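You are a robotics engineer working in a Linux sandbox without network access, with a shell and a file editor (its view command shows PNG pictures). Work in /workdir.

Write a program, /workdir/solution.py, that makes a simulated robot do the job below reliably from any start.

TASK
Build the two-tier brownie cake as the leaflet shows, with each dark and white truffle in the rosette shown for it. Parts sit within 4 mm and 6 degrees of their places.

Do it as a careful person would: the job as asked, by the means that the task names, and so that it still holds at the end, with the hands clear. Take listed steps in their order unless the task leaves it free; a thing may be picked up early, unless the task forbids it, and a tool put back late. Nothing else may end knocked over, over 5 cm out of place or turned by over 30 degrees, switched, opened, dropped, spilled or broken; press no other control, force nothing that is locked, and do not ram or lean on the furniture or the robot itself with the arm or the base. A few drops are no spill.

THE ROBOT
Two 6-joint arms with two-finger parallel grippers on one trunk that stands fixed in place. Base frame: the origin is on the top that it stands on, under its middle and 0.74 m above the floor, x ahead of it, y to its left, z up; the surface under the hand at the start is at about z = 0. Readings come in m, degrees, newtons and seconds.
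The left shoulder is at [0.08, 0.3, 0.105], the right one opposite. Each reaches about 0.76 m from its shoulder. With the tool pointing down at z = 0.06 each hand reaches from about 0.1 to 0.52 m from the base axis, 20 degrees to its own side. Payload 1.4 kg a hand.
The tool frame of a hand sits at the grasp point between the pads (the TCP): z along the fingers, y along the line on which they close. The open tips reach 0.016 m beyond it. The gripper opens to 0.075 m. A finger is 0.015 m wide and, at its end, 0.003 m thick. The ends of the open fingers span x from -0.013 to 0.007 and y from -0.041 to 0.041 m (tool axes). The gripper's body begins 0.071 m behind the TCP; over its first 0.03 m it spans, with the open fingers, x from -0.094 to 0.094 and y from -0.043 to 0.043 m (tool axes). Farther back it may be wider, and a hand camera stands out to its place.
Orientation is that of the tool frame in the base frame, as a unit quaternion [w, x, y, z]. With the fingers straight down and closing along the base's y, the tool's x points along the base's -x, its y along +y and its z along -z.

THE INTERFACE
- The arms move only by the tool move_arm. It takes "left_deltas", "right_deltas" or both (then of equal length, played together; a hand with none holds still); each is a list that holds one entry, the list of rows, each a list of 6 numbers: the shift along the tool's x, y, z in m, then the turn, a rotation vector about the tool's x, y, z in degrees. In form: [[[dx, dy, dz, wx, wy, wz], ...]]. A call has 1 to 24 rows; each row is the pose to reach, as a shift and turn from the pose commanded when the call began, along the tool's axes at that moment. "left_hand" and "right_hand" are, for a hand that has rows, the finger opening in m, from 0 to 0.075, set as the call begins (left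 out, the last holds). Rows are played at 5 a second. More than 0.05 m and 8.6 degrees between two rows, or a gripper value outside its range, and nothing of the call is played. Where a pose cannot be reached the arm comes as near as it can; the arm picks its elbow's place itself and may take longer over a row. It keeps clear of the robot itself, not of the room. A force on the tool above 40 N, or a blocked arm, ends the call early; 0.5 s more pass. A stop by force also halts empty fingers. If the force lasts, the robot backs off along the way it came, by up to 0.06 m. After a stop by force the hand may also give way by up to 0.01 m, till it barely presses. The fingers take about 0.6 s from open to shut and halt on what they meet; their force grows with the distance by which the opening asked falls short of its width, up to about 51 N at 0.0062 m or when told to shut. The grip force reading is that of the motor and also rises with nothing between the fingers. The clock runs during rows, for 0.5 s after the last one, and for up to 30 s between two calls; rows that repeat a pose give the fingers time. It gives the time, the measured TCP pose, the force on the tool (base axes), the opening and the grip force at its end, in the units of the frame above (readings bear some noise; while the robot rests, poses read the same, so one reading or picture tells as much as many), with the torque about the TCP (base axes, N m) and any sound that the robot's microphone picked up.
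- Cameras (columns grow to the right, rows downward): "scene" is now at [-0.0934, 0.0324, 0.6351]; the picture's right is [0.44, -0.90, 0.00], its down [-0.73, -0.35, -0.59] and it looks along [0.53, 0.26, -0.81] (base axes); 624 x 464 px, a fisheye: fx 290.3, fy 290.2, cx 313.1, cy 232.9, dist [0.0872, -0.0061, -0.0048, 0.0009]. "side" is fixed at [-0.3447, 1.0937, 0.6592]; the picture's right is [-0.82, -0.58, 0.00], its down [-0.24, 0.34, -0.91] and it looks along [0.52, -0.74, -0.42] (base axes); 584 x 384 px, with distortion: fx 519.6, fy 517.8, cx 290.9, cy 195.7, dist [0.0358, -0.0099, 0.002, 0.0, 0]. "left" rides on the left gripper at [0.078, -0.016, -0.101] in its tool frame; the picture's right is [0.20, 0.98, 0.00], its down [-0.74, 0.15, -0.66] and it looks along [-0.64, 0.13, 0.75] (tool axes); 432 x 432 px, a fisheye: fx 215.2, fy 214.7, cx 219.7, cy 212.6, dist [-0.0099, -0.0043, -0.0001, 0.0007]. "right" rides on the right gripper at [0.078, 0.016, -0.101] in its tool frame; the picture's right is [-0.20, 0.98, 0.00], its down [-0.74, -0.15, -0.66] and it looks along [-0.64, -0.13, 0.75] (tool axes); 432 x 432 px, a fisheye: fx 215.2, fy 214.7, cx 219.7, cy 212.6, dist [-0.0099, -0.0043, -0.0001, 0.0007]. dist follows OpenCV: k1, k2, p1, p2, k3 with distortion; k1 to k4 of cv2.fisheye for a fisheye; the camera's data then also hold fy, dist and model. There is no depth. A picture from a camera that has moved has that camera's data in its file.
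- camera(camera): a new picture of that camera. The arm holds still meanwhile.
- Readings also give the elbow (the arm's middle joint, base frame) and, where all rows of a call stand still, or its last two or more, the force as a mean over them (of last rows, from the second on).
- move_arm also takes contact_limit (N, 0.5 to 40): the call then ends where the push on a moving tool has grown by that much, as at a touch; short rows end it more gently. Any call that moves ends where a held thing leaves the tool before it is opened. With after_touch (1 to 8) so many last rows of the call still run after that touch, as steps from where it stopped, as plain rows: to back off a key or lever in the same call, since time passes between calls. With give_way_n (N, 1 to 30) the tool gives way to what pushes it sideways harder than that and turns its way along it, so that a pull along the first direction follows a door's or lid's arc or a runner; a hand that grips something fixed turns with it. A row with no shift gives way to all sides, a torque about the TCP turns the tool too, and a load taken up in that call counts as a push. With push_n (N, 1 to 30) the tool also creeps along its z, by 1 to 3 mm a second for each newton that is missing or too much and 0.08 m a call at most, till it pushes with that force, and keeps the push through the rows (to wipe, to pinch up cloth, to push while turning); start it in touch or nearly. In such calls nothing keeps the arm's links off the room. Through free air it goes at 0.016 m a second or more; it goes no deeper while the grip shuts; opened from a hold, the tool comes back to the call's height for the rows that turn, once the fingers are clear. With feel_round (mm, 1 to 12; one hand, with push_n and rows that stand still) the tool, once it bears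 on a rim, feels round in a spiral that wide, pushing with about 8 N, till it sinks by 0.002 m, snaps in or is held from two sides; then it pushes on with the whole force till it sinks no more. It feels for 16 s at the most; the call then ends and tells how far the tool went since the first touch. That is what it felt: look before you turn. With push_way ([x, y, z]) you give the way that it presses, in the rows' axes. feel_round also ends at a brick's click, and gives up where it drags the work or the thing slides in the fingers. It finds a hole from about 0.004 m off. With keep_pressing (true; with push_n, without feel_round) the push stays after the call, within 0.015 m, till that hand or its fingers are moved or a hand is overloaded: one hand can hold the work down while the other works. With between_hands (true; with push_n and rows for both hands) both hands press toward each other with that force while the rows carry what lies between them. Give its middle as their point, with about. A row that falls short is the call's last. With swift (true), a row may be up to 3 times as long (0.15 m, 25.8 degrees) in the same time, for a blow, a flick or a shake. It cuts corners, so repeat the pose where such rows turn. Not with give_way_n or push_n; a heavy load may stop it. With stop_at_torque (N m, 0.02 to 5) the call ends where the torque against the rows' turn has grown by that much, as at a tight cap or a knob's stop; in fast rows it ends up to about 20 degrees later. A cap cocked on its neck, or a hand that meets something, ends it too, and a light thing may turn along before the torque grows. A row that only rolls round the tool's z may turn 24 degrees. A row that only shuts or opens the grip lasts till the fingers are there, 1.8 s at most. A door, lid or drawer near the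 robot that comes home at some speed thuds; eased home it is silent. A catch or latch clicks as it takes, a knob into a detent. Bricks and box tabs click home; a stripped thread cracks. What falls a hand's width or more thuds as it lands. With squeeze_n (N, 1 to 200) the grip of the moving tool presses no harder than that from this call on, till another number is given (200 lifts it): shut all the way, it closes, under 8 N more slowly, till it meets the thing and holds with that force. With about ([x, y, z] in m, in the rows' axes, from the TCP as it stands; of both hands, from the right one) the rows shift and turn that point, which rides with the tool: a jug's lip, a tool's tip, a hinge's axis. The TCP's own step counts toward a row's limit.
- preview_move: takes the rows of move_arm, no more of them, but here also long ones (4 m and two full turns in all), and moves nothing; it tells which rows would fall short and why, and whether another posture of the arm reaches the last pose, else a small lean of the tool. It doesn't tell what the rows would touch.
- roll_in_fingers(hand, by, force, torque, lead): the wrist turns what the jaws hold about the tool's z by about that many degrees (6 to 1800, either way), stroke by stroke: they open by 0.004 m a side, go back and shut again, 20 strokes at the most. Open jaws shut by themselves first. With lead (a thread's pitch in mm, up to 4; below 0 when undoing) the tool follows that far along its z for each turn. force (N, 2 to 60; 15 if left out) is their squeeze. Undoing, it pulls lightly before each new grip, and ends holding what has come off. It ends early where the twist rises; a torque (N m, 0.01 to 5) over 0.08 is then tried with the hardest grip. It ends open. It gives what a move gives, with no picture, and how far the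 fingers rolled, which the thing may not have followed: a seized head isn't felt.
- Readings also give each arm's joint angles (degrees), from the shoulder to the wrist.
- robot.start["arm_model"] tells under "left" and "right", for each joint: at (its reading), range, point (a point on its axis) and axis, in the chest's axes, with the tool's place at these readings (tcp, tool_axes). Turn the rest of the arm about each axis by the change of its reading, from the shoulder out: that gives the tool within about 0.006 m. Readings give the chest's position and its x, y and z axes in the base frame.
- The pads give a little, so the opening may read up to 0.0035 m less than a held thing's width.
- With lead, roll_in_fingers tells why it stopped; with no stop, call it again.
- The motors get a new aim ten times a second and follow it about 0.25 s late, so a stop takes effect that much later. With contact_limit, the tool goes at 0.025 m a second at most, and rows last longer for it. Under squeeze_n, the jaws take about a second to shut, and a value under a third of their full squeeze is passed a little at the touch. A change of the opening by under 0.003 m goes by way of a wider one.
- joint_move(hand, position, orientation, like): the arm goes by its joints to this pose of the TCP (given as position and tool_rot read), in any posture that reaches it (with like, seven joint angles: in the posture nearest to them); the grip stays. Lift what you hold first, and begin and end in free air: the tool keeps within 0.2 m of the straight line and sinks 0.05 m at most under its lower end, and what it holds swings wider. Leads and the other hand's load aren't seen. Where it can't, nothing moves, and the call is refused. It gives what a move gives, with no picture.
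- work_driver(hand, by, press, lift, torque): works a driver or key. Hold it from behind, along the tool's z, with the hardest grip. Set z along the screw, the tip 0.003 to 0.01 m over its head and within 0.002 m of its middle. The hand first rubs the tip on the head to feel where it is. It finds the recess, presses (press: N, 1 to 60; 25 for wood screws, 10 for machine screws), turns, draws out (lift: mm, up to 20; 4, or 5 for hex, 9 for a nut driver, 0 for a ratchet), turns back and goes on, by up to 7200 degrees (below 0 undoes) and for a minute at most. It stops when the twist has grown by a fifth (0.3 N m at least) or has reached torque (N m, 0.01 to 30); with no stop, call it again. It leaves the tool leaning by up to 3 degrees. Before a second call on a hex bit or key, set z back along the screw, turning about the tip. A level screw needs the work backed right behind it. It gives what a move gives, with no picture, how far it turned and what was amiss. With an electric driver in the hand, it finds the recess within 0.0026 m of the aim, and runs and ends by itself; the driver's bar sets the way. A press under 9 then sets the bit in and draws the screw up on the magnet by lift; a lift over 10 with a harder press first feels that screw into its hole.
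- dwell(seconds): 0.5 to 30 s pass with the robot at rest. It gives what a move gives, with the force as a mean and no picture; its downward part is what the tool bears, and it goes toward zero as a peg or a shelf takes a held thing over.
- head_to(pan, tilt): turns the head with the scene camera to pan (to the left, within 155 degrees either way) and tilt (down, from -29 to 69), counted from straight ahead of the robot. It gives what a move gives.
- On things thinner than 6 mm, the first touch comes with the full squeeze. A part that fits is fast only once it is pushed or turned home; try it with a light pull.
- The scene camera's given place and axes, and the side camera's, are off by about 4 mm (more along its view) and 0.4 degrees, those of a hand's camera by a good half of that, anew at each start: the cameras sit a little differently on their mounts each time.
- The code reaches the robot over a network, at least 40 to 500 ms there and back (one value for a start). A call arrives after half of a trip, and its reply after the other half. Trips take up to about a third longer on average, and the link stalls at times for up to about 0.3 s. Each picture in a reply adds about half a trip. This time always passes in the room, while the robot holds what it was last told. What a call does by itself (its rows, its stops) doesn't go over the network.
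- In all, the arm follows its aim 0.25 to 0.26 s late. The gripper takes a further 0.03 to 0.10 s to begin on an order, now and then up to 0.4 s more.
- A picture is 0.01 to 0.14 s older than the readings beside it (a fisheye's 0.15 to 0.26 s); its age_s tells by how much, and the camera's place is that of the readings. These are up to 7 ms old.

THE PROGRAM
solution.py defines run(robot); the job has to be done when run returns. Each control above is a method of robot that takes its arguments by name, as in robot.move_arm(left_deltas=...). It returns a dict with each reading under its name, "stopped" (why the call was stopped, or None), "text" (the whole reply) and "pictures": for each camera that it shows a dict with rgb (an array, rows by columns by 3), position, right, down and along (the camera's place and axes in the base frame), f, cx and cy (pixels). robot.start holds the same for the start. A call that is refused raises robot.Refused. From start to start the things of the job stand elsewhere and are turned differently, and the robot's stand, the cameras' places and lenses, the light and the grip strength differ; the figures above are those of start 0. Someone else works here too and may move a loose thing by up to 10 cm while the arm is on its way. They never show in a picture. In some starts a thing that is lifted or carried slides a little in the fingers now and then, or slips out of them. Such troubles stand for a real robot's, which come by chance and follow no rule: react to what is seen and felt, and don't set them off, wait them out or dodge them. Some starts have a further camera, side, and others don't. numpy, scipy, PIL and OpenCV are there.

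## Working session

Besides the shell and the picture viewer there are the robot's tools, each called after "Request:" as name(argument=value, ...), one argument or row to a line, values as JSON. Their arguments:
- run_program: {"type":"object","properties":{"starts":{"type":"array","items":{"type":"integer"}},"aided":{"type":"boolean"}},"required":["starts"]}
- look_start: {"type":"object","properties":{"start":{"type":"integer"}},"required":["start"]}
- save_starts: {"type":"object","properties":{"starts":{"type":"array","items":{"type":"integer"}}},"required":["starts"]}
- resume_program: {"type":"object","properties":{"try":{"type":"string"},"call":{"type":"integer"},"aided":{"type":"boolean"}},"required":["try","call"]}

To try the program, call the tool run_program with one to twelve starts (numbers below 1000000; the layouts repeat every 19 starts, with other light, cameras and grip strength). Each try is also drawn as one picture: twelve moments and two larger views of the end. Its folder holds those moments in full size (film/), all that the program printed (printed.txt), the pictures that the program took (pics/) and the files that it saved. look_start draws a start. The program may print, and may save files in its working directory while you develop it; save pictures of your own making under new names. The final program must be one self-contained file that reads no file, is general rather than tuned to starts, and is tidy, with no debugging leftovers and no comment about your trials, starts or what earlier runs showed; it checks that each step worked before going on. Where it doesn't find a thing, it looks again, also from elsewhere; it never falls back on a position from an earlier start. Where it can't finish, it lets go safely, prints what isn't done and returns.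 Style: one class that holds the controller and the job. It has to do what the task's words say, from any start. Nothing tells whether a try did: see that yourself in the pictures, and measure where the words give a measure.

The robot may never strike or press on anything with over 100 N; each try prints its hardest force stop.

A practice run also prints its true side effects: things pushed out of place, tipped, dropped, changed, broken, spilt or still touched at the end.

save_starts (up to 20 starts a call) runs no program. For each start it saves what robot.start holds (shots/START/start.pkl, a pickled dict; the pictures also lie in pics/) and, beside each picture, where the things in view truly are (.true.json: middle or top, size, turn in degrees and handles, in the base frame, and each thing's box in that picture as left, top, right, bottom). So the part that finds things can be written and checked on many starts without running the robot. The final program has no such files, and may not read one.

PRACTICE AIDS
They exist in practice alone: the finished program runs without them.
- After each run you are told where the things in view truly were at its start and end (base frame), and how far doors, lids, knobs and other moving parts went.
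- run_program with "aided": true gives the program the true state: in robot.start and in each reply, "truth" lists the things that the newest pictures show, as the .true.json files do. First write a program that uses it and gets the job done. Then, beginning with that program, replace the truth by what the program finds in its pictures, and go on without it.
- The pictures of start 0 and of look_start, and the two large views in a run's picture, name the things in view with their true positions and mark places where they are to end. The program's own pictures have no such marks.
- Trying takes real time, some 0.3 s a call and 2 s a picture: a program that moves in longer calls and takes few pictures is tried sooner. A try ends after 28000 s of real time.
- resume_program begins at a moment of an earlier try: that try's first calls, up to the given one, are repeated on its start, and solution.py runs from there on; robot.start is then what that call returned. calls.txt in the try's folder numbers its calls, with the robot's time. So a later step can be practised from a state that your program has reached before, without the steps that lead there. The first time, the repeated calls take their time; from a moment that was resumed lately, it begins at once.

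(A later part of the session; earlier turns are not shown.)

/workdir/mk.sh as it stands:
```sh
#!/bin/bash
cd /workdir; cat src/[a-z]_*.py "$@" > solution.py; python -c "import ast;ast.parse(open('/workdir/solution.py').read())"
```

```bash
cd /workdir && cat src/f_look.py src/g_handle.py
```

```text
    # -------------------------------------------------------------- looking

    def eye(self, arm, source, errors):
        """A camera's true pose: a hand camera's from the arm's posture, the scene camera's from its given pose."""
        if arm is None:
            return source @ pose(errors[..., :3], errors[..., 3:])
        return true_tool(arm, source, errors) @ arm.mount @ pose(errors[..., 12:15], errors[..., 15:])

    def look(self, arm=None, masked=True):
        """A view from this arm's hand, or from the head."""
        name = arm.name if arm else "scene"
        picture = self.call("camera", camera=name)["pictures"][name]
        given = camera_pose(picture)
        if arm:
            arm.mount = inverse(arm.reading) @ given if arm.mount is None else arm.mount
            self.doubt[arm.slots[:6], arm.slots[:6]] += 0.02 ** 2
            self.locate(arm, solve(arm, given @ inverse(arm.mount), arm.motors, read_tool, 3)[0])
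        view = make_view(picture, given)
        view.arm, view.source = arm, arm.q if arm else given
        self.refresh(view)
        for each in self.arms if masked else []:
            balls = arm_balls(each, each.q, each.width)[:ELBOW + 3 if each is arm else None]
            balls = np.vstack([balls, beads(50, (0, 0, 20), (0, 0, 70)) + np.r_[each.points[0, :2], 0, 0]])
            distances = np.linalg.norm(balls[:, :3] - view.T[:3, 3], axis=1)
            sizes = view.focus[0] * (balls[:, 3] + (0.006 if each.calibrated else 0.014)) / distances
            for pixel, size in zip(project(view, balls[:, :3]), sizes):
                cv2.circle(view.blind, tuple(pixel.clip(-5000, 5000).astype(int).tolist()), int(size) + 1, 1, -1)
        grey = table_grey(view, self.bodies())
        self.greys[name] = self.greys.get(name, np.full(3, 128)) if grey is None else grey
        view.hue = hues(view.tone, self.greys[name])
        return view

    def refresh(self, view):
        arm = view.arm
        view.T = self.eye(arm, view.source, arm.errors if arm else self.scene_errors)
        if arm:
            view.tool = true_tool(arm, view.source)
            view.bodies = hand_bodies(view.tool, arm.width)

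    def learn(self, view, thing, fit):
        """A Kalman step on the errors of arms and cameras and on the things' places, from one view of one thing."""
        arm = view.arm
        errors = arm.errors if arm else self.scene_errors
        own = np.r_[arm.slots if arm else self.scene_slots, thing.slots]
        seen = inverse(view.T) @ fit.T

        def nudged(T, change):
            return upright(T[:3, 3] + change * [1, 1, 0], change[..., 2] / DEG) @ pose(-T[:3, 3]) @ T

        def misfit(x):
            return gap(self.eye(arm, view.source, errors + x[..., :-3]) @ seen, nudged(thing.T, x[..., -3:]))

        loose = (spread(0.3, 0.06) if thing is self.cake else spread(8, 2) if thing.kind is LEAFLET
                 else spread(0.5 if arm else 3, 0.3))
        noise = np.linalg.inv(fit.info + np.eye(6)) * (1 if thing is self.cake else 2) + np.diag(loose ** 2)
        for moved in (False, True):
            doubt = self.doubt.copy()
            doubt[thing.slots, thing.slots] += moved * LOST ** 2
            x = np.zeros(len(doubt))
            for _ in range(3):
                slope = (misfit(x[own] + 1e-5 * np.eye(len(own))) - misfit(x[own])).T / 1e-5
                surprise = slope @ x[own] - misfit(x[own])
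                wander = slope[:, :6] * (0.07 if arm else 0)
                expected = slope @ doubt[np.ix_(own, own)] @ slope.T + noise + wander @ wander.T
                gain = doubt[:, own] @ slope.T @ np.linalg.inv(expected)
                x = gain @ surprise
            fit.surprise = surprise @ np.linalg.solve(expected, surprise); fit.moved = moved  #DEV
            if surprise @ np.linalg.solve(expected, surprise) < 40:
                self.doubt = doubt - gain @ expected @ gain.T
                self.scene_errors = self.scene_errors + x[self.scene_slots]
                for each in self.arms:
                    each.errors = each.errors + x[each.slots]
                for each in self.things:
                    each.T = None if each.T is None else nudged(each.T, x[each.slots])
                self.settle()
                self.refresh(view)
                fit.T = view.T @ seen
                return True
        return False

    def see(self, view, thing, rough=False):
        """Finds the thing near its known place and learns from it; returns its pose as this view shows it, or None."""
        sort, bodies = thing.kind, self.around_it(thing)
        if thing.base is not None and thing.base.kind in FIXTURES:
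            T = self.see(view, thing.base)
            return None if T is None else T @ thing.local
        near = spread([5, 5, 2], [0.6, 0.6, 3]), lambda: level_moves(view, thing.T, 0.013)
        far = near[0], lambda: level_moves(view, thing.T, 0.04, TWISTS)
        wide = spread(30, 6), lambda: camera_swings(view, thing.T)
        fixture = view.arm and sort in FIXTURES
        further = [wide] if view.arm and sort is CAKE else [far] if fixture else []
        for doubt, moves in [wide] if rough else [near] + further:
            fit = match(view, sort, thing.T, doubt, bodies, moves())
            self.last = fit  #DEV
            if fit.score < (0.7 if fixture else 0.5) or fit.share < (0.12 if sort is CAKE else 0.3):
                continue
            if thing.base is not None:
                return fit.T
            if colouring(view, sort, fit.T, bodies) > 0.25 and self.learn(view, thing, fit):
                steady = match(view, sort, thing.T, spread([2, 2, 0.6], [0.15, 0.15, 1]), bodies)
                return steady.T if steady.score > 0.5 else fit.T
        return None

    def review(self, view):
        """Follows the things on the table that this view shows, drops those that are gone and looks for the missing."""
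        for thing in self.things:
            if thing.T is None or thing.base is not None or (view.arm and thing.kind is LEAFLET):
                continue
            points, bodies = carry(thing.T, thing.kind.patches[0][0]), self.around_it(thing)
            close = not view.arm or np.linalg.norm(thing.T[:3, 3] - view.T[:3, 3]) < 0.35
            if close and visible(view, points, bodies, 4 * MM).mean() > 0.7 and self.see(view, thing) is None:
                gone = colouring(view, thing.kind, thing.T, bodies) < 0.35 or not (view.arm or thing is self.cake)
                other = None if gone else sighting(view, thing.kind, bodies)
                if gone or other and np.linalg.norm(gap(other.T, thing.T)[:3]) > 0.013:
                    self.say("GONE", thing.kind.name, thing.T[:3, 3] * 1e3)  #DEV
                    self.put(thing, None)
        for thing in self.missing():
            if thing.kind.ring is None:
                self.see_at_home(view, thing)
            elif fit := sighting(view, thing.kind, self.bodies()):
                self.say("found", thing.kind.name, fit.T[:3, 3] * 1e3, "m%.2f s%.2f h%.2f" % (fit.merit, fit.score, fit.share), level=2)  #DEV
                self.put(thing, upright(fit.T[:3, 3] * [1, 1, 0], heading(fit.T[:3, 0])))
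                self.learn(view, thing, fit)

    def see_at_home(self, view, thing):
        """Finds a lost part again if this view shows, from nearby, that it has dropped back into its rack or holder."""
        store, local = thing.home
        if store.T is not None and np.linalg.norm(store.T[:3, 3] - view.T[:3, 3]) < 0.35:
            T = store.T @ local
            fit = match(view, thing.kind, T, spread([2, 2, 1.5], 2), self.bodies(), level_moves(view, T, 0.006))
            self.say("home", thing.kind.name, "s%.2f h%.2f c%.2f" % (fit.score, fit.share, colouring(view, thing.kind, fit.T, self.bodies())))  #DEV
            least = 0.55 if thing.kind is PILLAR else 0.73
            if fit.score > least and fit.share > 0.35 and is_filled(view, thing.kind, fit.T):
                self.put(thing, T, store)

    def survey(self):
        """Looks over the table from the head, and from the hands, swinging the arms about while anything is missing."""
        ready = [arm for arm in self.arms if arm.calibrated]
        for swing in (0, -60, -95, -30, 50) if ready else (0, -60):
            for arm in self.arms:
                self.park(arm, swing)
            for arm in [None] + ready:
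                self.review(self.look(arm))
                if not self.missing():
                    return

    def search(self, thing):
        """Looks closely for a missing thing: where it was last, then all over the table."""
        places = table_points(0.2, (0.16, 0.6), (-0.45, 0.76))
        for place in places if thing.last is None else [thing.last, *places]:
            arm = self.nearer(place)
            if thing.T is None and self.face(arm, place, 0, 20, 0.13):
                self.review(self.look(arm))
        self.require(thing)

    def nearer(self, place):
        """The arm that has this place at the handier distance."""
        return min(self.arms, key=lambda arm: abs(np.linalg.norm(place - arm.points[0]) - 0.36))

    def require(self, thing):
        if thing.T is None:
            raise Trouble(f"the {thing.kind.name} is not to be seen")

    def face(self, arm, target, turn, pitch, distance, slope=38):
        """Brings the hand's camera, clear of everything, to see the target nearly as wished; tells whether it could."""
        distances, asides = (0.06, 0.09, 0.11, 0.13, 0.16, 0.2, 0.25, 0.32, 0.39), (0.035, -0.02, -0.07, -0.14)
        wishes = np.array(list(product(range(-90, 91, 15), range(0, 61, 10), asides, [0], distances)))
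        poses = pointing(target, heading(target - arm.points[0]) + wishes[:, 0], wishes[:, 1]) @ pose(-wishes[:, 2:])
        q, good = solve(arm, poses)
        good &= q[:, 2] > BENT
        good[good] = self.room(arm, q[good], OPEN, later=True) > (0.025 if arm.calibrated else 0.045)
        if not good.any():
            return False
        steep = np.arcsin(unit(carry(poses, LENS)[:, 0] - target)[:, 2]) / DEG
        costs = np.abs(wishes - [turn, pitch, 0.035, 0, distance]) @ [0.5, 1, 100, 0, 400] + 5 * (slope - steep).clip(0)
        self.go(arm, q[good][(costs + self.random.uniform(0, 10, len(q)))[good].argmin()], OPEN)
        return True

    def see_rest(self, thing):
        """Finds how a fallen truffle lies, which only shows from low down and from two sides.

        One that is upside down is taken for an upright one that still counts as fallen.
        """
        arm, middle, seen = self.nearer(thing.T[:3, 3]), waist(thing.T), []
        for turn in (-45, 45, 0, -90, 90):
            self.face(arm, middle[:3, 3], turn, 50, 0.06, slope=15)
            view, doubt = self.look(arm), spread([4, 4, 1], [0.6, 0.6, 8])
            fits = [match(view, thing.kind, T, doubt, self.bodies(thing), level_moves(view, T, 0.015), middle)
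                    for T in middle @ RESTS]
            seen += [fits] if fits[0].share > 0.7 else []
            self.say("rest", np.array([fit.score * 100 for fit in fits]).round(), "h%.2f" % fits[0].share, "elev %.0f" % (np.arcsin(unit(view.T[:3, 3] - middle[:3, 3])[2]) / DEG), self.versus(thing.kind, thing.T))  #DEV
            if len(seen) == 2:
                break
        scores = np.mean([[fit.score for fit in fits] for fits in seen or [fits]], 0) + 0.04 * np.eye(len(RESTS))[0]
        rest = scores.argmax()
        if not seen or scores[rest] < 0.5:
            self.put(thing, None)
            raise Trouble(f"the {thing.kind.name} is not where it was")
        facing = upright(-WAIST, heading(middle[:3, 3] - arm.points[0]))
        self.put(thing, waist(seen[-1][rest].T) @ (RESTS[rest] if rest > 1 else facing))
        thing.fallen = rest > 0

    def calibrate(self, arm):
        """Learns the arm's errors by viewing the cake from several sides."""
        wishes = [(0, 20, 0.12), (-60, 10, 0.11), (60, 10, 0.11), (45, 40, 0.12),
                  (0, 0, 0.09), (-45, 40, 0.12), (0, 40, 0.2)]
        seen = 0
        for wish in wishes + wishes[:3]:
            self.face(arm, self.cake.T[:3, 3] + CAKE_TOP * UP, *wish)
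            if self.see(self.look(arm), self.cake, rough=seen < 3) is None:
                self.say("cake not seen %.2f %.2f" % (self.last.score, self.last.share))  #DEV
                self.survey()
                self.require(self.cake)
            else:
                seen += 1
            if seen == len(wishes):
                break
        arm.calibrated, arm.lessons = seen >= 3, arm.lessons + 1
        if self.missing():
            self.survey()

    # -------------------------------------------------------------- planning a move

    def strain(self, arm, poses, heights, opening, but, load=None, shut=None):
        """How awkward these tool poses are, each also raised by the heights; infinite where one cannot be had.

        The load must be clear at the last height, and the fingers, when shut to that width, at the first.
        """
        stack = np.stack([lifted(poses, height) for height in heights], 1)
        q, good = solve(arm, stack)
        good = (good & (q[..., 2] > BENT)).all(1)
        cost = np.full(len(poses), np.inf)
        if good.any():
            kept = q[good]
            room = self.room(arm, kept, opening, but=but, later=True).min(1)
            if load is not None:
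                room = np.minimum(room, self.room(arm, kept[:, -1], opening, load, but, later=True))
            if shut is not None:
                room = np.minimum(room, self.room(arm, kept[:, 0], shut, but=but, later=True))
            reach = np.linalg.norm(poses[good, :2, 3] - arm.points[0, :2], axis=1)
            cost[good] = ((kept[:, 0, 5] / 70) ** 2 + ((kept[:, 0, 4] - 90) / 30) ** 2 + (reach / 0.48) ** 4
                          + (10 - leeway(arm, kept).min(1)).clip(0) / 4 + (BENT + 12 - kept[..., 2].min(1)).clip(0) / 6
                          + (12 - room / MM).clip(0) / 3 + 10 * (room < 2 * MM) + 10 * (leeway(arm, kept).min(1) < 1.5)
                          + np.where(room > 0.5 * MM, 0, np.inf))
        return cost, q[:, -1]

    def grasps(self, thing):
        """The ways to take the thing, the easiest first; they are sought more finely if at first there are none."""
        sort, T, found = thing.kind, thing.T, []
        foot = waist(T)[:3, 3] - WAIST - 4 * MM * UP if thing.fallen else T[:3, 3]
        for step in (15, 5):
            steps = (180, step * 4 / 15) if sort is PLAQUE or thing.fallen else (step, step * 8 / 15)
            yaws, pitches = np.array(list(product(np.arange(0, 360, steps[0]), np.arange(-48, 73, steps[1])))).T
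            rise = sort.tips + (5 * np.cos(pitches * DEG) + 8 * np.abs(np.sin(pitches * DEG))) * MM
            tips = pointing(foot + np.outer(rise, UP), heading(T[:3, 1]) - 90 + yaws, pitches)
            poses, heights = tips @ pose([MM, 0, -11 * MM]), [2 * MM, hover(sort) / 2, hover(sort)]
            for arm in self.arms:
                costs, above = self.strain(arm, poses, heights, gape(thing), [thing], shut=sort.width)
                costs += ((pitches - 8) / 22) ** 2 + 50 * (not arm.calibrated)
                for failure in thing.failed:
                    alike = np.linalg.norm(gap(poses, failure.grasp)[:, 3:], axis=1) < 20 * DEG
                    costs += 10 * (failure.arm is arm) * alike
                found += [Record(cost=costs[k], thing=thing, arm=arm, grasp=poses[k], grip=inverse(poses[k]) @ T,
                                 above=above[k]) for k in np.flatnonzero(np.isfinite(costs))]
            if found:
                break
        return sorted(found, key=lambda way: way.cost)

    def landings(self, arm, thing, grip, seats, entry):
        """How awkward it is to put the thing, held with this grip, in each of the seats; on the cake it should show."""
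        sort, tools = thing.kind, seats @ inverse(grip)
        heights = [6 * MM, entry + 0.01, max(entry + APPROACH, sort.height - sort.tips + 0.008)]
        costs = self.strain(arm, tools, heights, sort.width + LETTING_GO, [thing], self.load(sort, grip), sort.width)[0]
        if entry:
            eyes = carry(lifted(tools, entry + 0.01), LENS + [0, -0.016 * arm.side, 0])[:, 0]
            costs += 2 * hidden(seats[0, :3, 3] + (entry + 0.015) * UP, eyes, self.bodies(thing), 4 * MM)
        return costs

    def plan(self, ways, seats, entry):
        """Of these ways to take a thing, the one that most easily brings it to one of the seats; or None."""
        best, tried = None, set()
        for way in ways:
            grip = way.arm.name, *(way.grip[:3, 0 if way.thing.kind is PLAQUE else 2] * 2).round(1)
            if grip not in tried and not (best and way.cost > best.cost):
                tried.add(grip)
                cost = way.cost + self.landings(way.arm, way.thing, way.grip, seats, entry).min()
                if cost < (best.cost if best else np.inf):
                    best = Record(**{**vars(way), "cost": cost, "seats": seats})
        return best

    def free_spots(self, thing, near):
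        """Poses in which the thing can be left on the table, with room for the fingers: for each spot all its turns."""
        places = table_points(0.045, (0.16, 0.5), (-0.45, 0.46))
        size = np.linalg.norm(thing.kind.balls[:, :2], axis=1).max() + thing.kind.balls[0, 3]
        balls = np.c_[places + 0.01 * UP, np.full(len(places), size)]
        places = places[clearance(balls[:, None], self.bodies(thing)) > 0.035]
        detours = np.linalg.norm(places - [0.3, 0, 0], axis=1) + 0.5 * np.linalg.norm(places - near, axis=1)
        return upright(places[np.argsort(detours)[:16], None], np.arange(0.0, 360, 20))

    def relay(self, thing, seats, entry):
        """The first of two moves by way of the table, for a thing that no grasp takes easily to its seats; or None."""
        best, ways = None, self.grasps(thing)
        for turns in self.free_spots(thing, thing.T[:3, 3]) if ways else []:
            for spots in turns[::2, None] if thing.kind is PLAQUE else [turns]:
                left_there = Record(kind=thing.kind, T=spots[0], failed=[], fallen=False)
                second = self.plan(self.grasps(left_there), seats, entry)
                first = second and (not best or second.cost < best.cost) and self.plan(ways, spots, 0)
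                if first:
                    first.cost = max(first.cost, second.cost)
                    best = easiest([best, first])
            if best and best.cost < AWKWARD / 2:
                break
        return best

    # -------------------------------------------------------------- picking up

    def take_hold(self, plan):
        """Goes to the thing, looking twice on the way, and shuts the fingers on it."""
        arm, thing, sort = plan.arm, plan.thing, plan.thing.kind
        thing.failed.append(plan)
        self.go(arm, plan.above, gape(thing))
        for last in (False, True):
            view = self.look(arm)
            if not last:
                self.review(view)
            T = None if thing.T is None else self.see(view, thing)
            self.tell("see", thing, T)  #DEV
            if T is None and thing.T is not None and (thing.base is None or thing.base.kind in FIXTURES):
                self.put(thing.base or thing, None)
                self.review(view)
            if T is None or np.linalg.norm(gap(T, plan.grasp @ plan.grip)[:3]) > 0.025:
                raise Trouble(f"the {sort.name} is not where it was")
            shift = carry(T, sort.tips * UP[None])[0] - carry(thing.T, sort.tips * UP[None])[0]
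            grasp = pose(shift) @ thing.T @ inverse(plan.grip)
            if self.room(arm, solve(arm, lifted(grasp, 2 * MM), arm.q)[0], gape(thing), but=[thing]) < -2 * MM:
                raise Trouble(f"there is no room round the {sort.name}")
            if not last:
                self.slide(arm, lifted(grasp, hover(sort) - 0.012))
        self.slide(arm, lifted(grasp, 0.008), step=0.008)
        self.creep(arm, grasp)
        self.say("at grasp", gap(self.tool(arm), grasp) * ([1e3] * 3 + [57] * 3), level=2)  #DEV
        grip = centred(inverse(self.tool(arm)) @ T, sort)
        self.set_fingers(arm, 0, rows=7, squeeze_n=sort.squeeze)
        if not holds(arm, sort) or arm.width > sort.width + 3 * MM:
            raise Trouble(f"the fingers did not close on the {sort.name}")
        self.put(thing, None)
        arm.held, arm.grip, arm.taken = thing, grip, grip

    def pick(self, plan):
        arm = plan.arm
        self.take_hold(plan)
        self.slide(arm, lifted(self.tool(arm), 0.02), step=0.005, rest=0, free=False)
        self.rise(arm, hover(plan.thing.kind) - 0.02)
        self.require_hold(arm)
        plan.thing.failed.pop()

    def require_hold(self, arm):
        if not holds(arm, arm.held.kind):
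            raise Trouble(f"the {arm.held.kind.name} has slipped out")

    def see_load(self, view, pressed=False):
        """Measures how the held thing sits between the fingers.

        One camera cannot tell a slide downward from a shift toward it. So the fit keeps close to the grip
        as it was taken, unless the thing has clearly slid, or was pressed on something and may have swung.
        """
        arm, sort = view.arm, view.arm.held.kind
        self.require_hold(arm)
        axes = upright(view.tool[:3, 3], heading(view.tool[:3, 1]) - 90)

        def fit(level, down, swing, shifts, swings=(0,)):
            T = view.tool @ arm.taken
            moves = pose(block(shifts[0], (0,), shifts[1])[:, None], np.outer(swings, [0, DEG, 0])).reshape(-1, 4, 4)
            shade = [placed(SHADED_TOP, T)] if sort is PILLAR else []
            found = match(view, sort, T, spread([level, 0.5, down], [0.6, swing, 0.6]), self.bodies(arm.held) + shade,
                          axes @ moves @ inverse(axes), axes, 0.6 * MM)
            self.say("  load", gap(inverse(axes) @ found.T, inverse(axes) @ T) * ([1e3] * 3 + [57] * 3), "s%.2f h%.2f w%.1f" % (found.score, found.share, arm.width * 1e3), self.versus(sort, found.T), level=2)  #DEV
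            return found

        near = np.arange(-3, 3.1, 0.5)
        best = fit(3, 0.7, 5, (2 * near, [0]), 2 * near) if pressed else fit(1.2, 1, 1.5, (near, [0]))
        if not pressed:
            slid = fit(0.5, 8, 0.5, ([0], np.arange(-20, 0, 0.5)))
            strayed = np.linalg.norm(gap(best.T, view.tool @ arm.taken)[:3]) / MM
            sunk = (view.tool @ arm.taken - slid.T)[2, 3]
            if sunk > 3.5 * MM and slid.score > max(best.score + 0.08 - 0.05 * strayed, 0.5):
                self.say("SLID", (view.tool @ arm.taken - slid.T)[2, 3] * 1e3)  #DEV
                print(f"The {sort.name} has slid in the fingers; allowing for that.")
                best, pressed = slid, True
        if best.score > 0.4:
            arm.grip = inverse(view.tool) @ best.T
            arm.taken = arm.grip if pressed else arm.taken

    def see_sockets(self, arm):
        """Shows the plate's underside to the other hand, to learn how its three sockets are turned."""
        mate, plans = self.other(arm), []
        for place in block((240, 310), np.array([0, 70, 140]) * arm.side, (230, 260, 290)):
            toward = heading(mate.points[0] - place)
            yaws, pitches = np.array(list(product(toward + 180 + np.arange(-45, 46, 15), (80, 90, 100)))).T
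            tools = pointing(place, yaws, pitches) @ pose([0.05, 0, -0.085])
            more, viewing = self.strain(mate, tools, [0], OPEN, [])
            more += ((pitches - 95) / 20) ** 2
            ways, leans, spins = np.array(list(product(toward + np.arange(-75, 76, 25), (15, 28), range(0, 360, 30)))).T
            plates = upright(place, ways) @ pose(turn=np.outer(leans, [0, -DEG, 0])) @ upright([0, 0, 0], spins)
            costs, shown = self.strain(arm, plates @ inverse(arm.grip), [0], arm.width, [], self.load(PLATE, arm.grip))
            slant = np.arccos(plates[:, :3, 2] @ unit(place - (tools @ mate.mount)[:, :3, 3]).T) / DEG
            total = costs[:, None] + more + ((slant - 45).clip(0) / 7) ** 2
            k, m = np.unravel_index(total.argmin(), total.shape)
            self.say("  show", place * 1e3, total[k, m].round(1), slant[k, m].round(), level=3)  #DEV
            plans.append((total[k, m], shown[k], viewing[m]))
        for cost, shown, viewing in sorted(plans, key=lambda plan: plan[0])[:4]:
            if np.isfinite(cost):
                self.go(arm, shown)
                self.see_load(self.look(arm))
                self.travel(mate, viewing, OPEN)
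                view, T = self.look(mate, masked=False), self.tool(arm) @ arm.grip
                shifts, yaws = np.linspace(-8, 8, 13) * MM, np.arange(-60.0, 60, 3)
                moves = upright(np.array(list(product(shifts, shifts, [0])))[:, None], yaws).reshape(-1, 4, 4)
                fit = match(view, SOCKETS, T, spread(4, [1.5, 1.5, 60]), [], T @ moves @ inverse(T), T)
                self.say("sockets", gap(inverse(T) @ fit.T, np.eye(4)) * ([1e3] * 3 + [57] * 3), "s%.2f h%.2f yaw %.1f" % (fit.score, fit.share, heading(fit.T[:3, 0])), self.versus(PLATE, fit.T))  #DEV
                if fit.score > 0.6 and fit.share > 0.6:
                    spin = upright([0, 0, 0], heading((inverse(T) @ fit.T)[:3, 0]))
                    arm.grip, arm.taken = arm.grip @ spin, arm.taken @ spin
                    return
        raise Trouble("the plate's sockets could not be seen")
```

```bash
cd /workdir && cat src/h_place.py src/b_kinds.py
```

```text
    # -------------------------------------------------------------- putting in place

    def seats(self, site):
        self.require(self.the(site.on))
        return self.the(site.on).T @ site.T @ site.spins

    def see_seat(self, view, site, spin):
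        """Where this view shows the place of a part, or None."""
        support = self.the(site.on)
        if support is not self.cake:
            self.see(view, self.cake)
        T = self.see(view, support)
        self.tell("see", support, T)  #DEV
        return None if T is None else T @ site.T @ spin

    def place(self, arm, site):
        thing, seats = arm.held, self.seats(site)
        costs = self.landings(arm, thing, arm.grip, seats, site.entry)
        if not np.isfinite(costs.min()):
            self.set_down(arm)
            raise Trouble(f"the {thing.kind.name} cannot be put in place as it was held")
        spin, seat = site.spins[costs.argmin()], seats[costs.argmin()]
        self.go(arm, solve(arm, lifted(seat, site.entry + APPROACH) @ inverse(arm.grip))[0])
        self.require_hold(arm)
        self.unchecked = arm, thing, site, spin
        for attempt, nudge in enumerate(np.vstack([np.zeros((2, 3)), around(3) * 1.5 * MM, around(3, 60) * 2.5 * MM])):
            for last in (False, True):
                view = self.look(arm)
                self.see_load(view, pressed=attempt > 0 and not last)
                seat = self.see_seat(view, site, spin)
                if seat is None:
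                    raise Trouble(f"the {site.on.name} is not where it was")
                if thing.kind is PLAQUE:
                    seat = seat @ pose([-END_ON * np.sign((inverse(seat) @ view.T)[0, 3]), 0, 0])
                goal, foot = pose(nudge) @ lifted(seat, site.entry - 0.003) @ inverse(arm.grip), arm.grip[:3, 3]
                if not last:
                    q = solve(arm, goal, arm.q)[0]
                    self.slide(arm, true_tool(arm, q + np.eye(6)[1] * 0.01 / levers(arm, q, foot)[1, 2]), step=0.005)
            self.line_up(arm, goal, foot, 1.5 if len(site.spins) <= 3 else 8, 0.007)
            self.sink(arm, foot, seat[2, 3] + site.entry - 0.007)
            height = self.lower(arm, seat, site.entry)
            self.say("seat" if height < SEATED else "BLOCKED", (self.tool(arm) @ arm.grip - seat)[:3, 3] * 1e3)  #DEV
            if height < SEATED:
                break
            print(f"The {thing.kind.name} did not go down; lifting it to try again.")
            # It stands on the rim, which tells how high its foot really is in the hand.
            error = height - site.entry + MM
            sunk = 0.7 * error * (0.003 < abs(error) < 0.009)
            arm.taken = arm.grip = inverse(self.tool(arm)) @ lifted(self.tool(arm) @ arm.grip, -sunk)
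            self.slide(arm, lifted(seat, site.entry + 0.012) @ inverse(arm.grip), step=0.005)
        else:
            raise Trouble(f"the {thing.kind.name} does not go in")
        self.let_go(arm, self.the(site.on).T @ site.T @ spin, self.the(site.on))
        self.inspect(arm, thing, site, spin)

    def lower(self, arm, seat, entry):
        """Lowers the load in steps till it bears, wiggling it if it sticks past the rim. Returns its height then."""
        def height():
            return (self.tool(arm) @ arm.grip)[2, 3] - seat[2, 3]

        stalls = 0
        self.say("sunk", (self.tool(arm) @ arm.grip - seat)[:3, 3] * 1e3, level=2)  #DEV
        while -0.002 < height() < entry - 0.0015 and stalls < (2 if height() > 0.0025 else 1):
            before = height()
            goal = lifted(seat, max(before - 0.007, -0.005)) @ inverse(arm.grip)
            if stalls:
                self.say("  wiggle", height() * 1e3)  #DEV
                circle = pose(np.vstack([around(8)] * 2) * 2 * MM) @ goal
                self.drive(arm, solve(arm, circle, arm.q)[0], rest=0)
            self.slide(arm, goal, step=0.0035, free=False)
            self.say("  down", (self.tool(arm) @ arm.grip - seat)[:3, 3] * 1e3, level=3)  #DEV
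            stalls = stalls + 1 if before - height() < 0.002 else 0
        return height()

    def set_down(self, arm, spots=None):
        """Leaves the held thing in the handiest of these poses on the table, or on any free spot."""
        thing, self.unchecked = arm.held, None
        spots = self.free_spots(thing, self.tool(arm)[:3, 3]).reshape(-1, 4, 4) if spots is None else spots
        costs = self.landings(arm, thing, arm.grip, spots, 0)
        if not np.isfinite(costs).any():
            raise Trouble(f"there is no place for the {thing.kind.name} on the table")
        spot = spots[costs.argmin()]
        self.go(arm, solve(arm, lifted(spot, 2 * APPROACH) @ inverse(arm.grip))[0])
        view = self.look(arm)
        self.see_load(view)
        self.review(view)
        if not np.isfinite(self.landings(arm, thing, arm.grip, spot[None], 0)[0]):
            raise Trouble(f"the place for the {thing.kind.name} is no longer free")
        for height in (0.015, 0.007):
            self.slide(arm, lifted(spot, height) @ inverse(arm.grip), step=0.006)
        if self.lower(arm, spot, APPROACH) > 2 * SEATED:
            raise Trouble(f"the {thing.kind.name} does not come down on the table")
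        self.let_go(arm, spot)

    def let_go(self, arm, T, base=None):
        thing = arm.held
        self.set_fingers(arm, 0, rows=1)
        self.require_hold(arm)
        self.put(thing, T, base)
        arm.held = None
        self.set_fingers(arm, thing.kind.width + LETTING_GO, rows=4)
        self.slide(arm, lifted(self.tool(arm), 0.012), step=0.005, rest=0)
        self.rise(arm, thing.kind.height - thing.kind.tips)

    def inspect(self, arm, thing, site, spin):
        """Counts the step as done if the part is seen in its place, from here or else from another side."""
        sort, support, fits = thing.kind, self.the(site.on), []
        self.require(support)
        self.put(thing, support.T @ site.T @ spin, support)
        for turn in (None, 50, -50):
            if turn is not None:
                self.face(arm, thing.T[:3, 3] + sort.height * UP, turn, 20, 0.06)
            view = self.look(arm)
            seat = self.see_seat(view, site, spin)
            if seat is None:
                continue
            moves = level_moves(view, seat, 0.008)
            fit = match(view, sort, seat, spread([2.5, 2.5, 1.5], 3), self.bodies(thing), moves)
            self.say("CHECK", thing.kind.name, gap(fit.T, seat) * ([1e3] * 3 + [57] * 3), "s%.2f h%.2f" % (fit.score, fit.share), is_filled(view, sort, fit.T), self.versus(thing.kind, seat))  #DEV
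            self.unchecked = None
            if fit.score > (0.75 if sort is PILLAR else 0.58) and fit.share > 0.2 and is_filled(view, sort, fit.T):
                if np.linalg.norm(gap(fit.T, seat)[:3]) < 4 * MM and tilt(fit.T) < (1.8 if sort is CANDLE else 5):
                    thing.site = site
                    return
                fits.append(support.T @ site.T @ spin @ inverse(seat) @ fit.T)
        if not self.unchecked:
            self.put(thing, *((fits[-1], support) if fits else (None,)))
        raise Trouble(f"the {sort.name} is not seen in its place")

    def see_along(self, thing):
        """How far the plaque stands along its slot from the middle, as views of its face show; None if none does."""
        arms, found = sorted(self.arms, key=lambda arm: np.linalg.norm(gap(self.tool(arm), thing.T)[:3])), []
        for arm, pitch in product(arms, (30, 10)):
            turn = (heading(thing.T[:3, 1]) - heading(thing.T[:3, 3] - arm.points[0]) + 90) % 180 - 90
            self.face(arm, thing.T[:3, 3] + PLAQUE.height / 2 * UP, turn, pitch, 0.06)
            view = self.look(arm)
            seat = self.see_seat(view, thing.site, np.eye(4))
            if seat is not None:
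                moves = seat @ pose(block(np.arange(-8, 8.1, 0.5), (0,), (0,))) @ inverse(seat)
                fit = match(view, PLAQUE, seat, spread([4, 1, 1], [3, 0.5, 2]), self.bodies(thing), moves, seat)
                aslant = abs(unit(view.T[:3, 3] - seat[:3, 3]) @ seat[:3, 0])
                self.say("along", arm.name, (inverse(seat) @ fit.T)[:3, 3] * 1e3, "s%.2f h%.2f" % (fit.score, fit.share), "eye", (inverse(seat) @ view.T)[:3, 3] * 1e3)  #DEV
                if fit.score > 0.7 and fit.share > 0.4 and aslant < 0.4:
                    found.append((inverse(seat) @ fit.T)[0, 3])
            if len(found) == 2:
                break
        return np.mean(found) if found else None

    def centre_plaque(self, thing, site):
        """The slot leaves the plaque free along its length; takes hold of it again to slide it to the middle."""
        for rounds_left in (3, 2, 1, 0):
            off = self.see_along(thing)
            if off is not None and abs(off) < 1.8 * MM:
                return
            ways = self.grasps(thing) if off is not None and rounds_left else []
            if not ways:
                break
            print(f"The plaque stands {abs(off) / MM:.1f} mm off the middle of its slot; sliding it there.")
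            self.say("=== SHIFT %.1f" % (off * 1e3), ways[0].arm.name, "pitch", PITCH(ways[0]), "cost %.1f" % ways[0].cost)  #DEV
            arm = ways[0].arm
            self.take_hold(ways[0])
            self.unchecked, seat = (arm, thing, site, np.eye(4)), self.seats(site)[0]
            start = self.tool(arm)  #DEV
            self.creep(arm, pose(1.5 * MM * UP - off * seat[:3, 0]) @ self.tool(arm), free=False)
            self.say("shifted", (self.tool(arm) - start)[:3, 3] @ seat[:3, :3] * 1e3)  #DEV
            self.let_go(arm, seat, self.cake)
            thing.failed.pop()
            self.inspect(*self.unchecked)
        print("The plaque is in its slot, but was not seen to be in the middle of it.")

    # -------------------------------------------------------------- the job

    def turn_over(self, thing):
        """Tips a fallen truffle so far that, let go, it drops on its base or, from upside down, on its side.

        Where it lies too awkwardly for that, it is only moved to a free spot.
        """
        ways, spots = self.grasps(thing), self.free_spots(thing, thing.T[:3, 3])[:6]
        for middle, lean in ((1.37 * WAIST, 30 if tilt(thing.T) > 45 else 60), (WAIST, tilt(thing.T))):
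            tipped = pose(middle, [0, lean * DEG, 0]) @ pose(-WAIST)
            if plan := easiest(self.plan(ways, turns @ tipped, 0) for turns in spots):
                self.say("=== TURN to %d" % lean, plan.arm.name, "pitch", PITCH(plan), "cost %.1f" % plan.cost)  #DEV
                self.pick(plan)
                return self.set_down(plan.arm, plan.seats)
        raise Trouble(f"the {thing.kind.name} cannot be turned over")

    def parts_for(self, site):
        """The parts that may go to the site, as far as they can be found, and stood up again if they fell."""
        parts = [thing for thing in self.things if thing.kind is site.kind and thing.site is None]
        if any(thing.T is None for thing in parts):
            self.survey()
        if all(thing.T is None for thing in parts):
            self.search(parts[0])
        parts = [thing for thing in parts if thing.T is not None]
        sound = [thing for thing in parts if not thing.fallen]
        if sound:
            return sound
        for _ in range(4):
            self.see_rest(parts[0])
            if not parts[0].fallen:
                return parts[:1]
            self.turn_over(parts[0])
        raise Trouble(f"the {site.kind.name} does not stay upright")

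    def do_step(self, site):
        """Fetches a part for the site and puts it there, or at least brings it nearer."""
        arm = next((arm for arm in self.arms if arm.held), None)
        if arm is None and self.unchecked:
            return self.inspect(*self.unchecked)
        if arm is None:
            parts, seats = self.parts_for(site), self.seats(site)
            plan = easiest(self.plan(self.grasps(thing), seats, site.entry) for thing in parts)
            if plan is None or plan.cost > AWKWARD:
                first = easiest(self.relay(thing, seats, site.entry) for thing in parts)
                if first and (plan is None or first.cost < plan.cost - 2):
                    self.say("=== RELAY", site.kind.name, first.arm.name, "pitch", PITCH(first), "cost %.1f" % first.cost, first.seats[0, :2, 3] * 1e3)  #DEV
                    self.pick(first)
                    return self.set_down(first.arm, first.seats)
            if plan is None:
                for thing in parts:
                    if thing.base is None:
                        self.put(thing, None)
                raise Trouble(f"no {site.kind.name} can be taken to its place")
            self.say("===", site.kind.name, plan.arm.name, "pitch", PITCH(plan), "cost %.1f" % plan.cost)  #DEV
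            arm = plan.arm
            self.pick(plan)
        if site.kind is PLATE:
            self.see_sockets(arm)
        self.place(arm, site)

    def recover(self):
        """After trouble: frees the hands of what they do not hold, raises them and looks over the table."""
        for arm in self.arms:
            self.set_fingers(arm, 0 if arm.held else arm.opening, rows=2)
            if arm.held and not holds(arm, arm.held.kind):
                arm.held.fallen, arm.held = arm.held.kind in TRUFFLES, None
            if not arm.held and arm.opening == 0:
                self.set_fingers(arm, arm.width + LETTING_GO)
            if self.room_now(arm, arm.q) < 0.01:
                self.rise(arm, 0.04)
            if arm.calibrated and self.missing():
                self.review(self.look(arm))
        self.survey()

    def undone(self):
        return [site for site in STEPS if not any(thing.site is site for thing in self.things)]

    def build(self):
        self.call("head_to", pan=0, tilt=54)
        tries, upset = 0, True
        while self.undone() and tries < 10:
            site = self.undone()[0]
            try:
                if upset:
                    self.recover()
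                for arm in self.arms:
                    if not arm.calibrated and arm.lessons < 3:
                        self.require(self.cake)
                        self.calibrate(arm)
                    if arm.held and tries % 4 == 3:
                        self.set_down(arm)
                self.do_step(site)
                if self.the(PLAQUE).site is site:
                    self.centre_plaque(self.the(PLAQUE), site)
                upset = False
            except Trouble as trouble:
                self.say("TROUBLE", trouble)  #DEV
                print(f"Looking again, as {trouble}.")
                upset = True
            tries = tries + 1 if any(site is one for one in self.undone()) else 0
        self.finish()

    def finish(self):
        """Leaves what is still held on the table, takes the hands away and tells what is not done."""
        for arm, _ in product(self.arms, range(3)):
            try:
                if arm.held:
                    self.set_down(arm)
                self.park(arm)
            except Trouble as trouble:
                print("While clearing away:", trouble)
        if self.undone():
            print("Not done:", ", ".join(site.kind.name for site in self.undone()))

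# ------------------------------------------------------------------ the things
# A thing's frame is at the middle of its foot. The cake's -y side has the plaque's slot.

# Colours as ranges of brightness, redness and yellowness, all measured against the grey table.
GREY = (0.3, 2.0), (-0.025, 0.005), (-0.025, 0.01)
TAN = (0.35, 1.3), (0.16, 0.5), (0.17, 0.5)
GLAZE = (0.1, 0.5), (0.11, 0.28), (-0.02, 0.1)
BROWN = (0.15, 0.5), (0.17, 0.35), (0.04, 0.16)
BITTER = (0.05, 0.5), (0.05, 0.15), (-0.02, 0.06)
MILK = (0.25, 0.8), (0.28, 0.45), (0.12, 0.27)
CREAM = (0.65, 1.9), (0.02, 0.08), (0.07, 0.15)
ICING = (0.7, 1.8), (0.05, 0.16), (0.1, 0.22)
PLASTIC = (1.5, 2.4), (-0.015, 0.02), (-0.005, 0.03)
PRINT = (0.7, 2.2), (0.025, 0.07), (0.035, 0.08)
PINK = (0.3, 1.3), (0.3, 1.0), (-0.45, -0.08)

CAKE_TOP = 52 * MM
ROSETTES = around(6) * 75.8 * MM
HOLES = around(3, 90) * 32.9 * MM
SLOT = np.array([0, -86.4 * MM, 0])


def kind(name, outlines, bodies, height, patches=(), ring=None, yaws=(0,), balls=None, width=0.0, tips=0.0, squeeze=10):
    """What a kind of thing looks like and how it is held.

    outlines are convex sets of points, each with the sign of the step in brightness out across its rim (0: any).
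    patches are points on the thing with their colour; the points of the ring lack the first patch's colour.
    width is the part between the fingers, tips how high over the foot they end, squeeze their force.
    """
    return Record(name=name, outlines=outlines, bodies=bodies, height=height * MM, patches=patches, ring=ring,
                  screens=[], yaws=np.array(yaws, float), balls=balls, width=width * MM, tips=tips * MM,
                  squeeze=squeeze)


def rod(name, radius, length, bevel, colour, sign, **grip):
    shape = lathe((radius - bevel, 0), (radius, bevel), (radius, length - bevel), (radius - bevel, length))
    return kind(name, [(shape, sign)], [post(radius, 0, length)], length,
                [(block((0,), (0,), np.linspace(0.4, 0.9, 5) * length), colour)],
                balls=beads(radius, (0, 0, radius), (0, 0, length - radius)), width=2 * radius, **grip)


def truffle(name, colour):
    shape = lathe((11.3, 0), (11.9, 8), (11.9, 12), (11.4, 15.6), (10.1, 18.3), (8, 20.3), (5, 21.7), (0, 22.4))
    return kind(name, [(shape, 0)], [post(12, 0, 22)], 22, [(lathe((8.5, 11), sides=8), colour)],
                lathe((21, 11), sides=8), balls=beads(12, (0, 0, 11)), width=24, tips=10, squeeze=8)


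def layer(name, height, hole, colour, *edges):
    outlines = [(lathe((29.7, 0), (29.7, height)), 0), (lathe((hole, height)), 1),
                *(edges or [(lathe((29.7, height)), 0)])]
    return kind(name, outlines, [post(29.7, 0, height)], height, [(lathe((13, height), (23, height), sides=7), colour)],
                lathe((47, height / 2), sides=10), balls=hoop(29.7, height / 2, height / 2), width=59, tips=5)


CAKE = kind("cake", [], [post(118, 0, 4), post(100, 0, 53.5), solid(block((-18, 18), (-95, -78), (50, 61)))]
            + [placed(post(19, 50, 61), pose(place)) for place in ROSETTES], 61,
            [(np.vstack([lathe((48, 52), sides=6), around(6, 30)[[0, 1, 2, 3, 5]] * 0.086 + CAKE_TOP * UP]), GLAZE),
             (np.vstack([lathe((15.6, 59), sides=4) + place for place in ROSETTES]), TAN),
             (block((-10, 0, 10), (-92.5, -80), (60,)), TAN)], lathe((150, 20), sides=10), range(0, 360, 6))
RACK = kind("pillar rack", [(slab((-20.3, 20.3), (-69, 69), zs), 0) for zs in ((0, 23), (23,))],
            [solid(block((-20.3, 20.3), (-69, 69), (0, 23)))], 23, [(block((-13, 13), (-61, -23, 23, 61), (23,)), TAN)],
            np.vstack([block((-42, 42), (-50, 0, 50), (12,)), block((-10, 10), (-88, 88), (12,))]), range(-90, 90, 10))
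HOLDER = kind("candle holder", [(slab((-20.1, 20.1), ys, zs), 0) for ys, zs in (
                  ((-72.2, 20), (0, 2)), ((-20.2, 20), (0, 18.2)), ((-20.2, 20), (18.2,)))],
              [solid(block((-20.1, 20.1), (-20.2, 20), (0, 18.2))), solid(block((-9, 9), (-69, -29), (0, 13)))], 20,
              [(np.vstack([block((-13, 13), (-13, 13), (18,)), block((-13, 13), (-64, -36), (4,))]), TAN),
               (block((0,), (0,), (45, 55, 65)), PINK)],
              np.vstack([block((-42, 42), (-55, 5), (10,)), block((-10, 10), (-92, 40), (10,))]), range(0, 360, 12))
SLOPE = pose(turn=[0, -60 * DEG, 0])
LEAFLET = kind("leaflet", [(carry(SLOPE, block((2, 303), (-210, 210), (0,))), 0)],
               [solid(np.vstack([block((0, 200), (-210, 210), (0,)), block((152,), (-210, 210), (263,))]))], 263,
               [(carry(SLOPE, np.vstack([block((18, 280), (-130, 0, 130), (0,)),
                                         block((18, 90, 180, 280), (-194, 194), (0,))])), PRINT)],
               carry(SLOPE, np.vstack([block((-18, 325), (-170, -60, 60, 170), (0,)),
                                       block((20, 130, 240), (-230, 230), (0,))])),
               range(-48, 49, 4))
PILLAR = rod("pillar", 7.5, 95, 1.5, PLASTIC, -1, tips=56, squeeze=15)
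CANDLE = rod("candle", 5, 70, 0.3, PINK, 0, tips=38)
DARK = truffle("dark truffle", BITTER)
WHITE = truffle("white truffle", CREAM)
TRUFFLES = DARK, WHITE
PIPING = lathe((14.5, 7.5), (16.5, 8), sides=36)        # the top of the rosette round a truffle
# How a truffle may lie about its middle after a fall: upright, upside down, on its side or on its shoulder.
WAIST = 11.5 * MM * UP
RESTS = np.array([upright([0, 0, 0], yaw) @ pose(turn=[0, lean * DEG, 0]) @ pose(-WAIST)
                  for lean, yaw in [(0, 0), (180, 0), *product((90, 139), range(0, 360, 30))]])
TABLET = block((-17, 17), (-2.5, 2.5), (0, 36))
PLAQUE = kind("plaque", [(TABLET, 0)], [solid(TABLET)], 36,
              [(block((-11, 0, 11), (0,), (14, 31)), MILK)], width=5, tips=19,
              balls=np.vstack([beads(2.5, (-14.5, 0, z), (14.5, 0, z)) for z in (2.5, 18, 33.5)]))
PLATE = kind("tier plate", [(lathe((49.3, 10), (49.3, 14)), 0), (lathe((4.7, 14), (4.7, 60), (3.5, 62)), 0)],
             [post(50, 0, 14), post(4.7, 14, 62)], 62, [(lathe((22, 14), (41, 14), sides=8), PLASTIC)],
             lathe((64, 10), sides=12), balls=np.vstack([hoop(50, 7, 7), hoop(30, 7, 7)]),
             width=9.5, tips=22, squeeze=20)
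SOCKETS = kind("sockets", [(lathe((8.3, 3)) + hole, 1) for hole in HOLES], [], 10)
BROWNIE = layer("brownie layer", 20, 6, BROWN)
COFFEE = layer("coffee sponge layer", 20, 6, TAN)
ICED = layer("iced top layer", 25.3, 7.4, ICING, (lathe((29.6, 16), (29.6, 24.7)), 0), (lathe((28.4, 25.7)), -1))

# What stands on the table, large things first, and what stands in the rack and the holder.
LOOSE = [LEAFLET, CAKE, RACK, HOLDER, PLATE, COFFEE, ICED, BROWNIE] + [WHITE, DARK] * 3
STORED = ([(PILLAR, RACK, pose([0, y * MM, 4 * MM])) for y in (-45, 0, 45)]
          + [(CANDLE, HOLDER, pose(4 * MM * UP)), (PLAQUE, HOLDER, upright([0, -49.5 * MM, 4 * MM], -90))])
FIXTURES = RACK, HOLDER
# Screens are what may hide a thing's own outline: its other parts, and what is stored in it.
PLATE.screens, HOLDER.screens = ([placed(body, pose(), -1.2 * MM) for body in sort.bodies] for sort in (PLATE, HOLDER))
for part, store, seat in STORED:
    store.screens += [placed(body, seat, 1.5 * MM) for body in part.bodies]
LOST = np.array([0.05, 0.05, 0.5])     # doubt about x, y and yaw of a thing that may have been moved


def site(sort, on, place, entry, yaws=range(0, 360, 15)):
    """Where a part belongs on the thing it goes on, how far above that it first meets it, and its turns there."""
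    return Record(kind=sort, on=on, T=pose(place), entry=entry * MM, spins=upright([0, 0, 0], np.array(yaws, float)))


PILLAR_DEPTH = 35.5
# The leaflet's steps in their order. White and dark truffles take turns; the plaque's writing faces outward.
STEPS = ([site(PILLAR, CAKE, hole + (CAKE_TOP - PILLAR_DEPTH * MM) * UP, PILLAR_DEPTH) for hole in HOLES]
         + [site(sort, CAKE, place + CAKE_TOP * UP, 7.5) for sort, place in zip([WHITE, DARK] * 3, ROSETTES)]
         + [site(PLAQUE, CAKE, SLOT + CAKE_TOP * UP, 9, [0]),
            site(PLATE, CAKE, 102 * MM * UP, 9.5, [0, 120, 240]),
            site(BROWNIE, PLATE, 14 * MM * UP, 48),
            site(COFFEE, PLATE, 34 * MM * UP, 28),
            site(ICED, PLATE, 54 * MM * UP, 8),
            site(CANDLE, ICED, 8 * MM * UP, 17.5)])
```

```bash
cd /workdir && ./mk.sh dev_base.py x12.py && ls runs | tail -30 && cat x11.py | cut -c1-220 | head -40; cat sd
```

```text
028_start128
028_start129
028_start130
028_start131
028_start132
028_start133
028_start134
028_start135
030_start124
030_start125
030_start126
030_start127
030_start128
030_start129
031_start136
031_start137
031_start138
031_start139
031_start140
031_start141
031_start142
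031_start143
031_start144
031_start145
031_start146
031_start147
032_start138
032_start146
032_start147
033_start138
VIEWS = 9
del STEPS[10:]
_run = run
def run(robot):
    global END_ON
    END_ON += np.random.default_rng(int(robot.start['pictures']['scene']['rgb'].sum())).choice([-.003, .003, 0])
    print('END_ON', END_ON); _run(robot)
#!/bin/bash
# sd run start maxlevel [from to]
f=$(ls -d /workdir/runs/$(printf %03d $1)_start$2)/said.txt
awk -v L=${3:-1} -v A=${4:-0} -v B=${5:-99999} '{ if (match($0,/^[0-9]\[[0-9]+/)) {l=substr($0,1,1); n=substr($0,3,RLENGTH-2)+0; s=substr($0,2)} else s=$0; if (l<=L && n>=A && n<=B) print s}' $f | sed -E 's/ +/ /g; s/\[ /[/g; s/ \]/]/g; s/\. / /g; s/\.\]/]/g; s/ [0-9]+s\]/]/' | cut -c1-${W:-170}
```

Request:
resume_program(
  try="031_start138",
  call=426,
  aided=true,
)

```text
start 138: the program ran to its end; ended at 1288 s after 160 calls; force stops 0; side effects: none; picture: runs/034_start138/film.png
truly, at the start (base frame, m): glazed brownie cake middle [0.31, 0.2, 0.031], turned -176.0 degrees; cake pillar middle [0.46, 0.56, 0.052], turned -90.0 degrees; cake pillar middle [0.46, 0.515, 0.052], turned -90.0 degrees; cake pillar middle [0.46, 0.47, 0.052], turned -90.0 degrees; tier plate middle [0.145, 0.435, 0.031], turned -154.0 degrees; brownie layer middle [0.599, 0.577, 0.01], turned 6.0 degrees; coffee sponge layer middle [0.569, -0.04, 0.01], turned 76.0 degrees; iced top layer middle [0.534, -0.17, 0.013], turned 37.0 degrees; pink candle middle [0.385, -0.095, 0.039], turned -90.0 degrees; chocolate plaque middle [0.385, -0.144, 0.022], turned -90.0 degrees; dark truffle middle [0.479, 0.087, 0.011], turned -22.0 degrees; white truffle middle [0.12, -0.041, 0.011], turned 27.0 degrees; dark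 truffle middle [0.304, -0.054, 0.011], turned -111.0 degrees; white truffle middle [0.106, 0.007, 0.011], turned -119.0 degrees; dark truffle middle [0.456, -0.065, 0.011], turned 38.0 degrees; white truffle middle [0.488, 0.241, 0.011], turned -150.0 degrees
truly, at the end (base frame, m): glazed brownie cake middle [0.31, 0.2, 0.031], turned -176.0 degrees; cake pillar middle [0.28, 0.214, 0.064], turned -145.0 degrees; cake pillar middle [0.337, 0.219, 0.064], turned -160.0 degrees; cake pillar middle [0.312, 0.167, 0.064], turned -176.0 degrees; tier plate middle [0.145, 0.435, 0.031], turned -154.0 degrees; brownie layer middle [0.599, 0.577, 0.01], turned 6.0 degrees; coffee sponge layer middle [0.569, -0.04, 0.01], turned 76.0 degrees; iced top layer middle [0.534, -0.17, 0.013], turned 37.0 degrees; pink candle middle [0.385, -0.095, 0.039], turned -90.0 degrees; chocolate plaque middle [0.385, -0.144, 0.022], turned -90.0 degrees; dark truffle middle [0.385, 0.207, 0.063], turned -2.0 degrees; white truffle middle [0.234, 0.195, 0.063], turned 12.0 degrees; dark truffle middle [0.277, 0.132, 0.063], turned -71.0 degrees; white truffle middle [0.352, 0.137, 0.063], turned -102.0 degrees; dark truffle middle [0.456, -0.065, 0.011], turned 38.0 degrees; white truffle middle [0.342, 0.268, 0.063], turned -18.0 degrees
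['arm_model', 'chest axes', 'chest position', 'head pan, tilt', "left joints allow a turn about the tool's z of", 'left_elbow', 'left_force', 'left_ft_torque', 'left_grip_force', 'left_grip_width', 'left_joint angles', 'left_mean force', 'left_position', 'left_tool_rot', 'pictures', 'right_elbow', 'right_force', 'right_ft_torque', 'right_grip_force', 'right_grip_width', 'right_joint angles', 'right_mean force', 'right_position', 'right_tool_rot', 'stopped', 'text', 'time_s', 'truth']
1[160 1288s] cpu 31 troubles 0
```

```bash
cd /workdir && ./sd 34 138 1
```

```text
[36] GONE pillar rack [469.3 507.9 0]
[36] GONE white truffle [537.9 413.8 0]
[49] cake not seen 0.75 0.25
[71] rest [69 65 96 66 69 61 53 89 89 55 51 64 60 96 65 42 51 53 72 61 65 75 72 80 79 83] h1.00 elev 26 TRUE [-5 7 1] tilt 90 yaw -105.0
[74] rest [60 65 87 70 48 70 58 56 64 66 52 82 71 89 65 55 66 52 55 46 58 52 58 63 64 53] h1.00 elev 26 TRUE [-5 7 1] tilt 90 yaw -105.0
[74] === TURN to 89 left pitch 36 cost 7.2
[100] rest [38 67 68 53 53 62 56 61 66 46 69 66 95 69 47 76 63 54 48 59 63 59 53 56 58 64] h1.00 elev 35 TRUE [-6 7 -1] tilt 90 yaw -150.0
[103] rest [58 68 71 73 65 71 98 67 45 65 64 94 98 68 81 79 92 86 61 56 68 61 59 58 73 73] h1.00 elev 25 TRUE [-6 7 -1] tilt 90 yaw -150.0
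[103] === TURN to 30 right pitch 20 cost 4.9
[129] rest [71 75 75 59 84 86 49 59 67 69 84 80 58 63 52 50 61 65 61 44 59 63 80 79 70 69] h1.00 elev 46 TRUE [-13 11 -4] tilt 0 yaw -114.0
[132] rest [85 63 77 64 70 74 54 55 78 60 53 66 64 57 83 54 49 46 56 57 49 55 54 50 58 64] h1.00 elev 36 TRUE [-13 11 -4] tilt 0 yaw -114.0
[132] === white truffle left pitch 8 cost 2.5
[153] seat [0.9 -0.4 0.6]
[158] CHECK white truffle [0.9 0.7 0.4 0.2 0.5 -0] s0.89 h0.51 True TRUE [-9 6 0] tilt 0 yaw -18.0
[160] cpu 31
```

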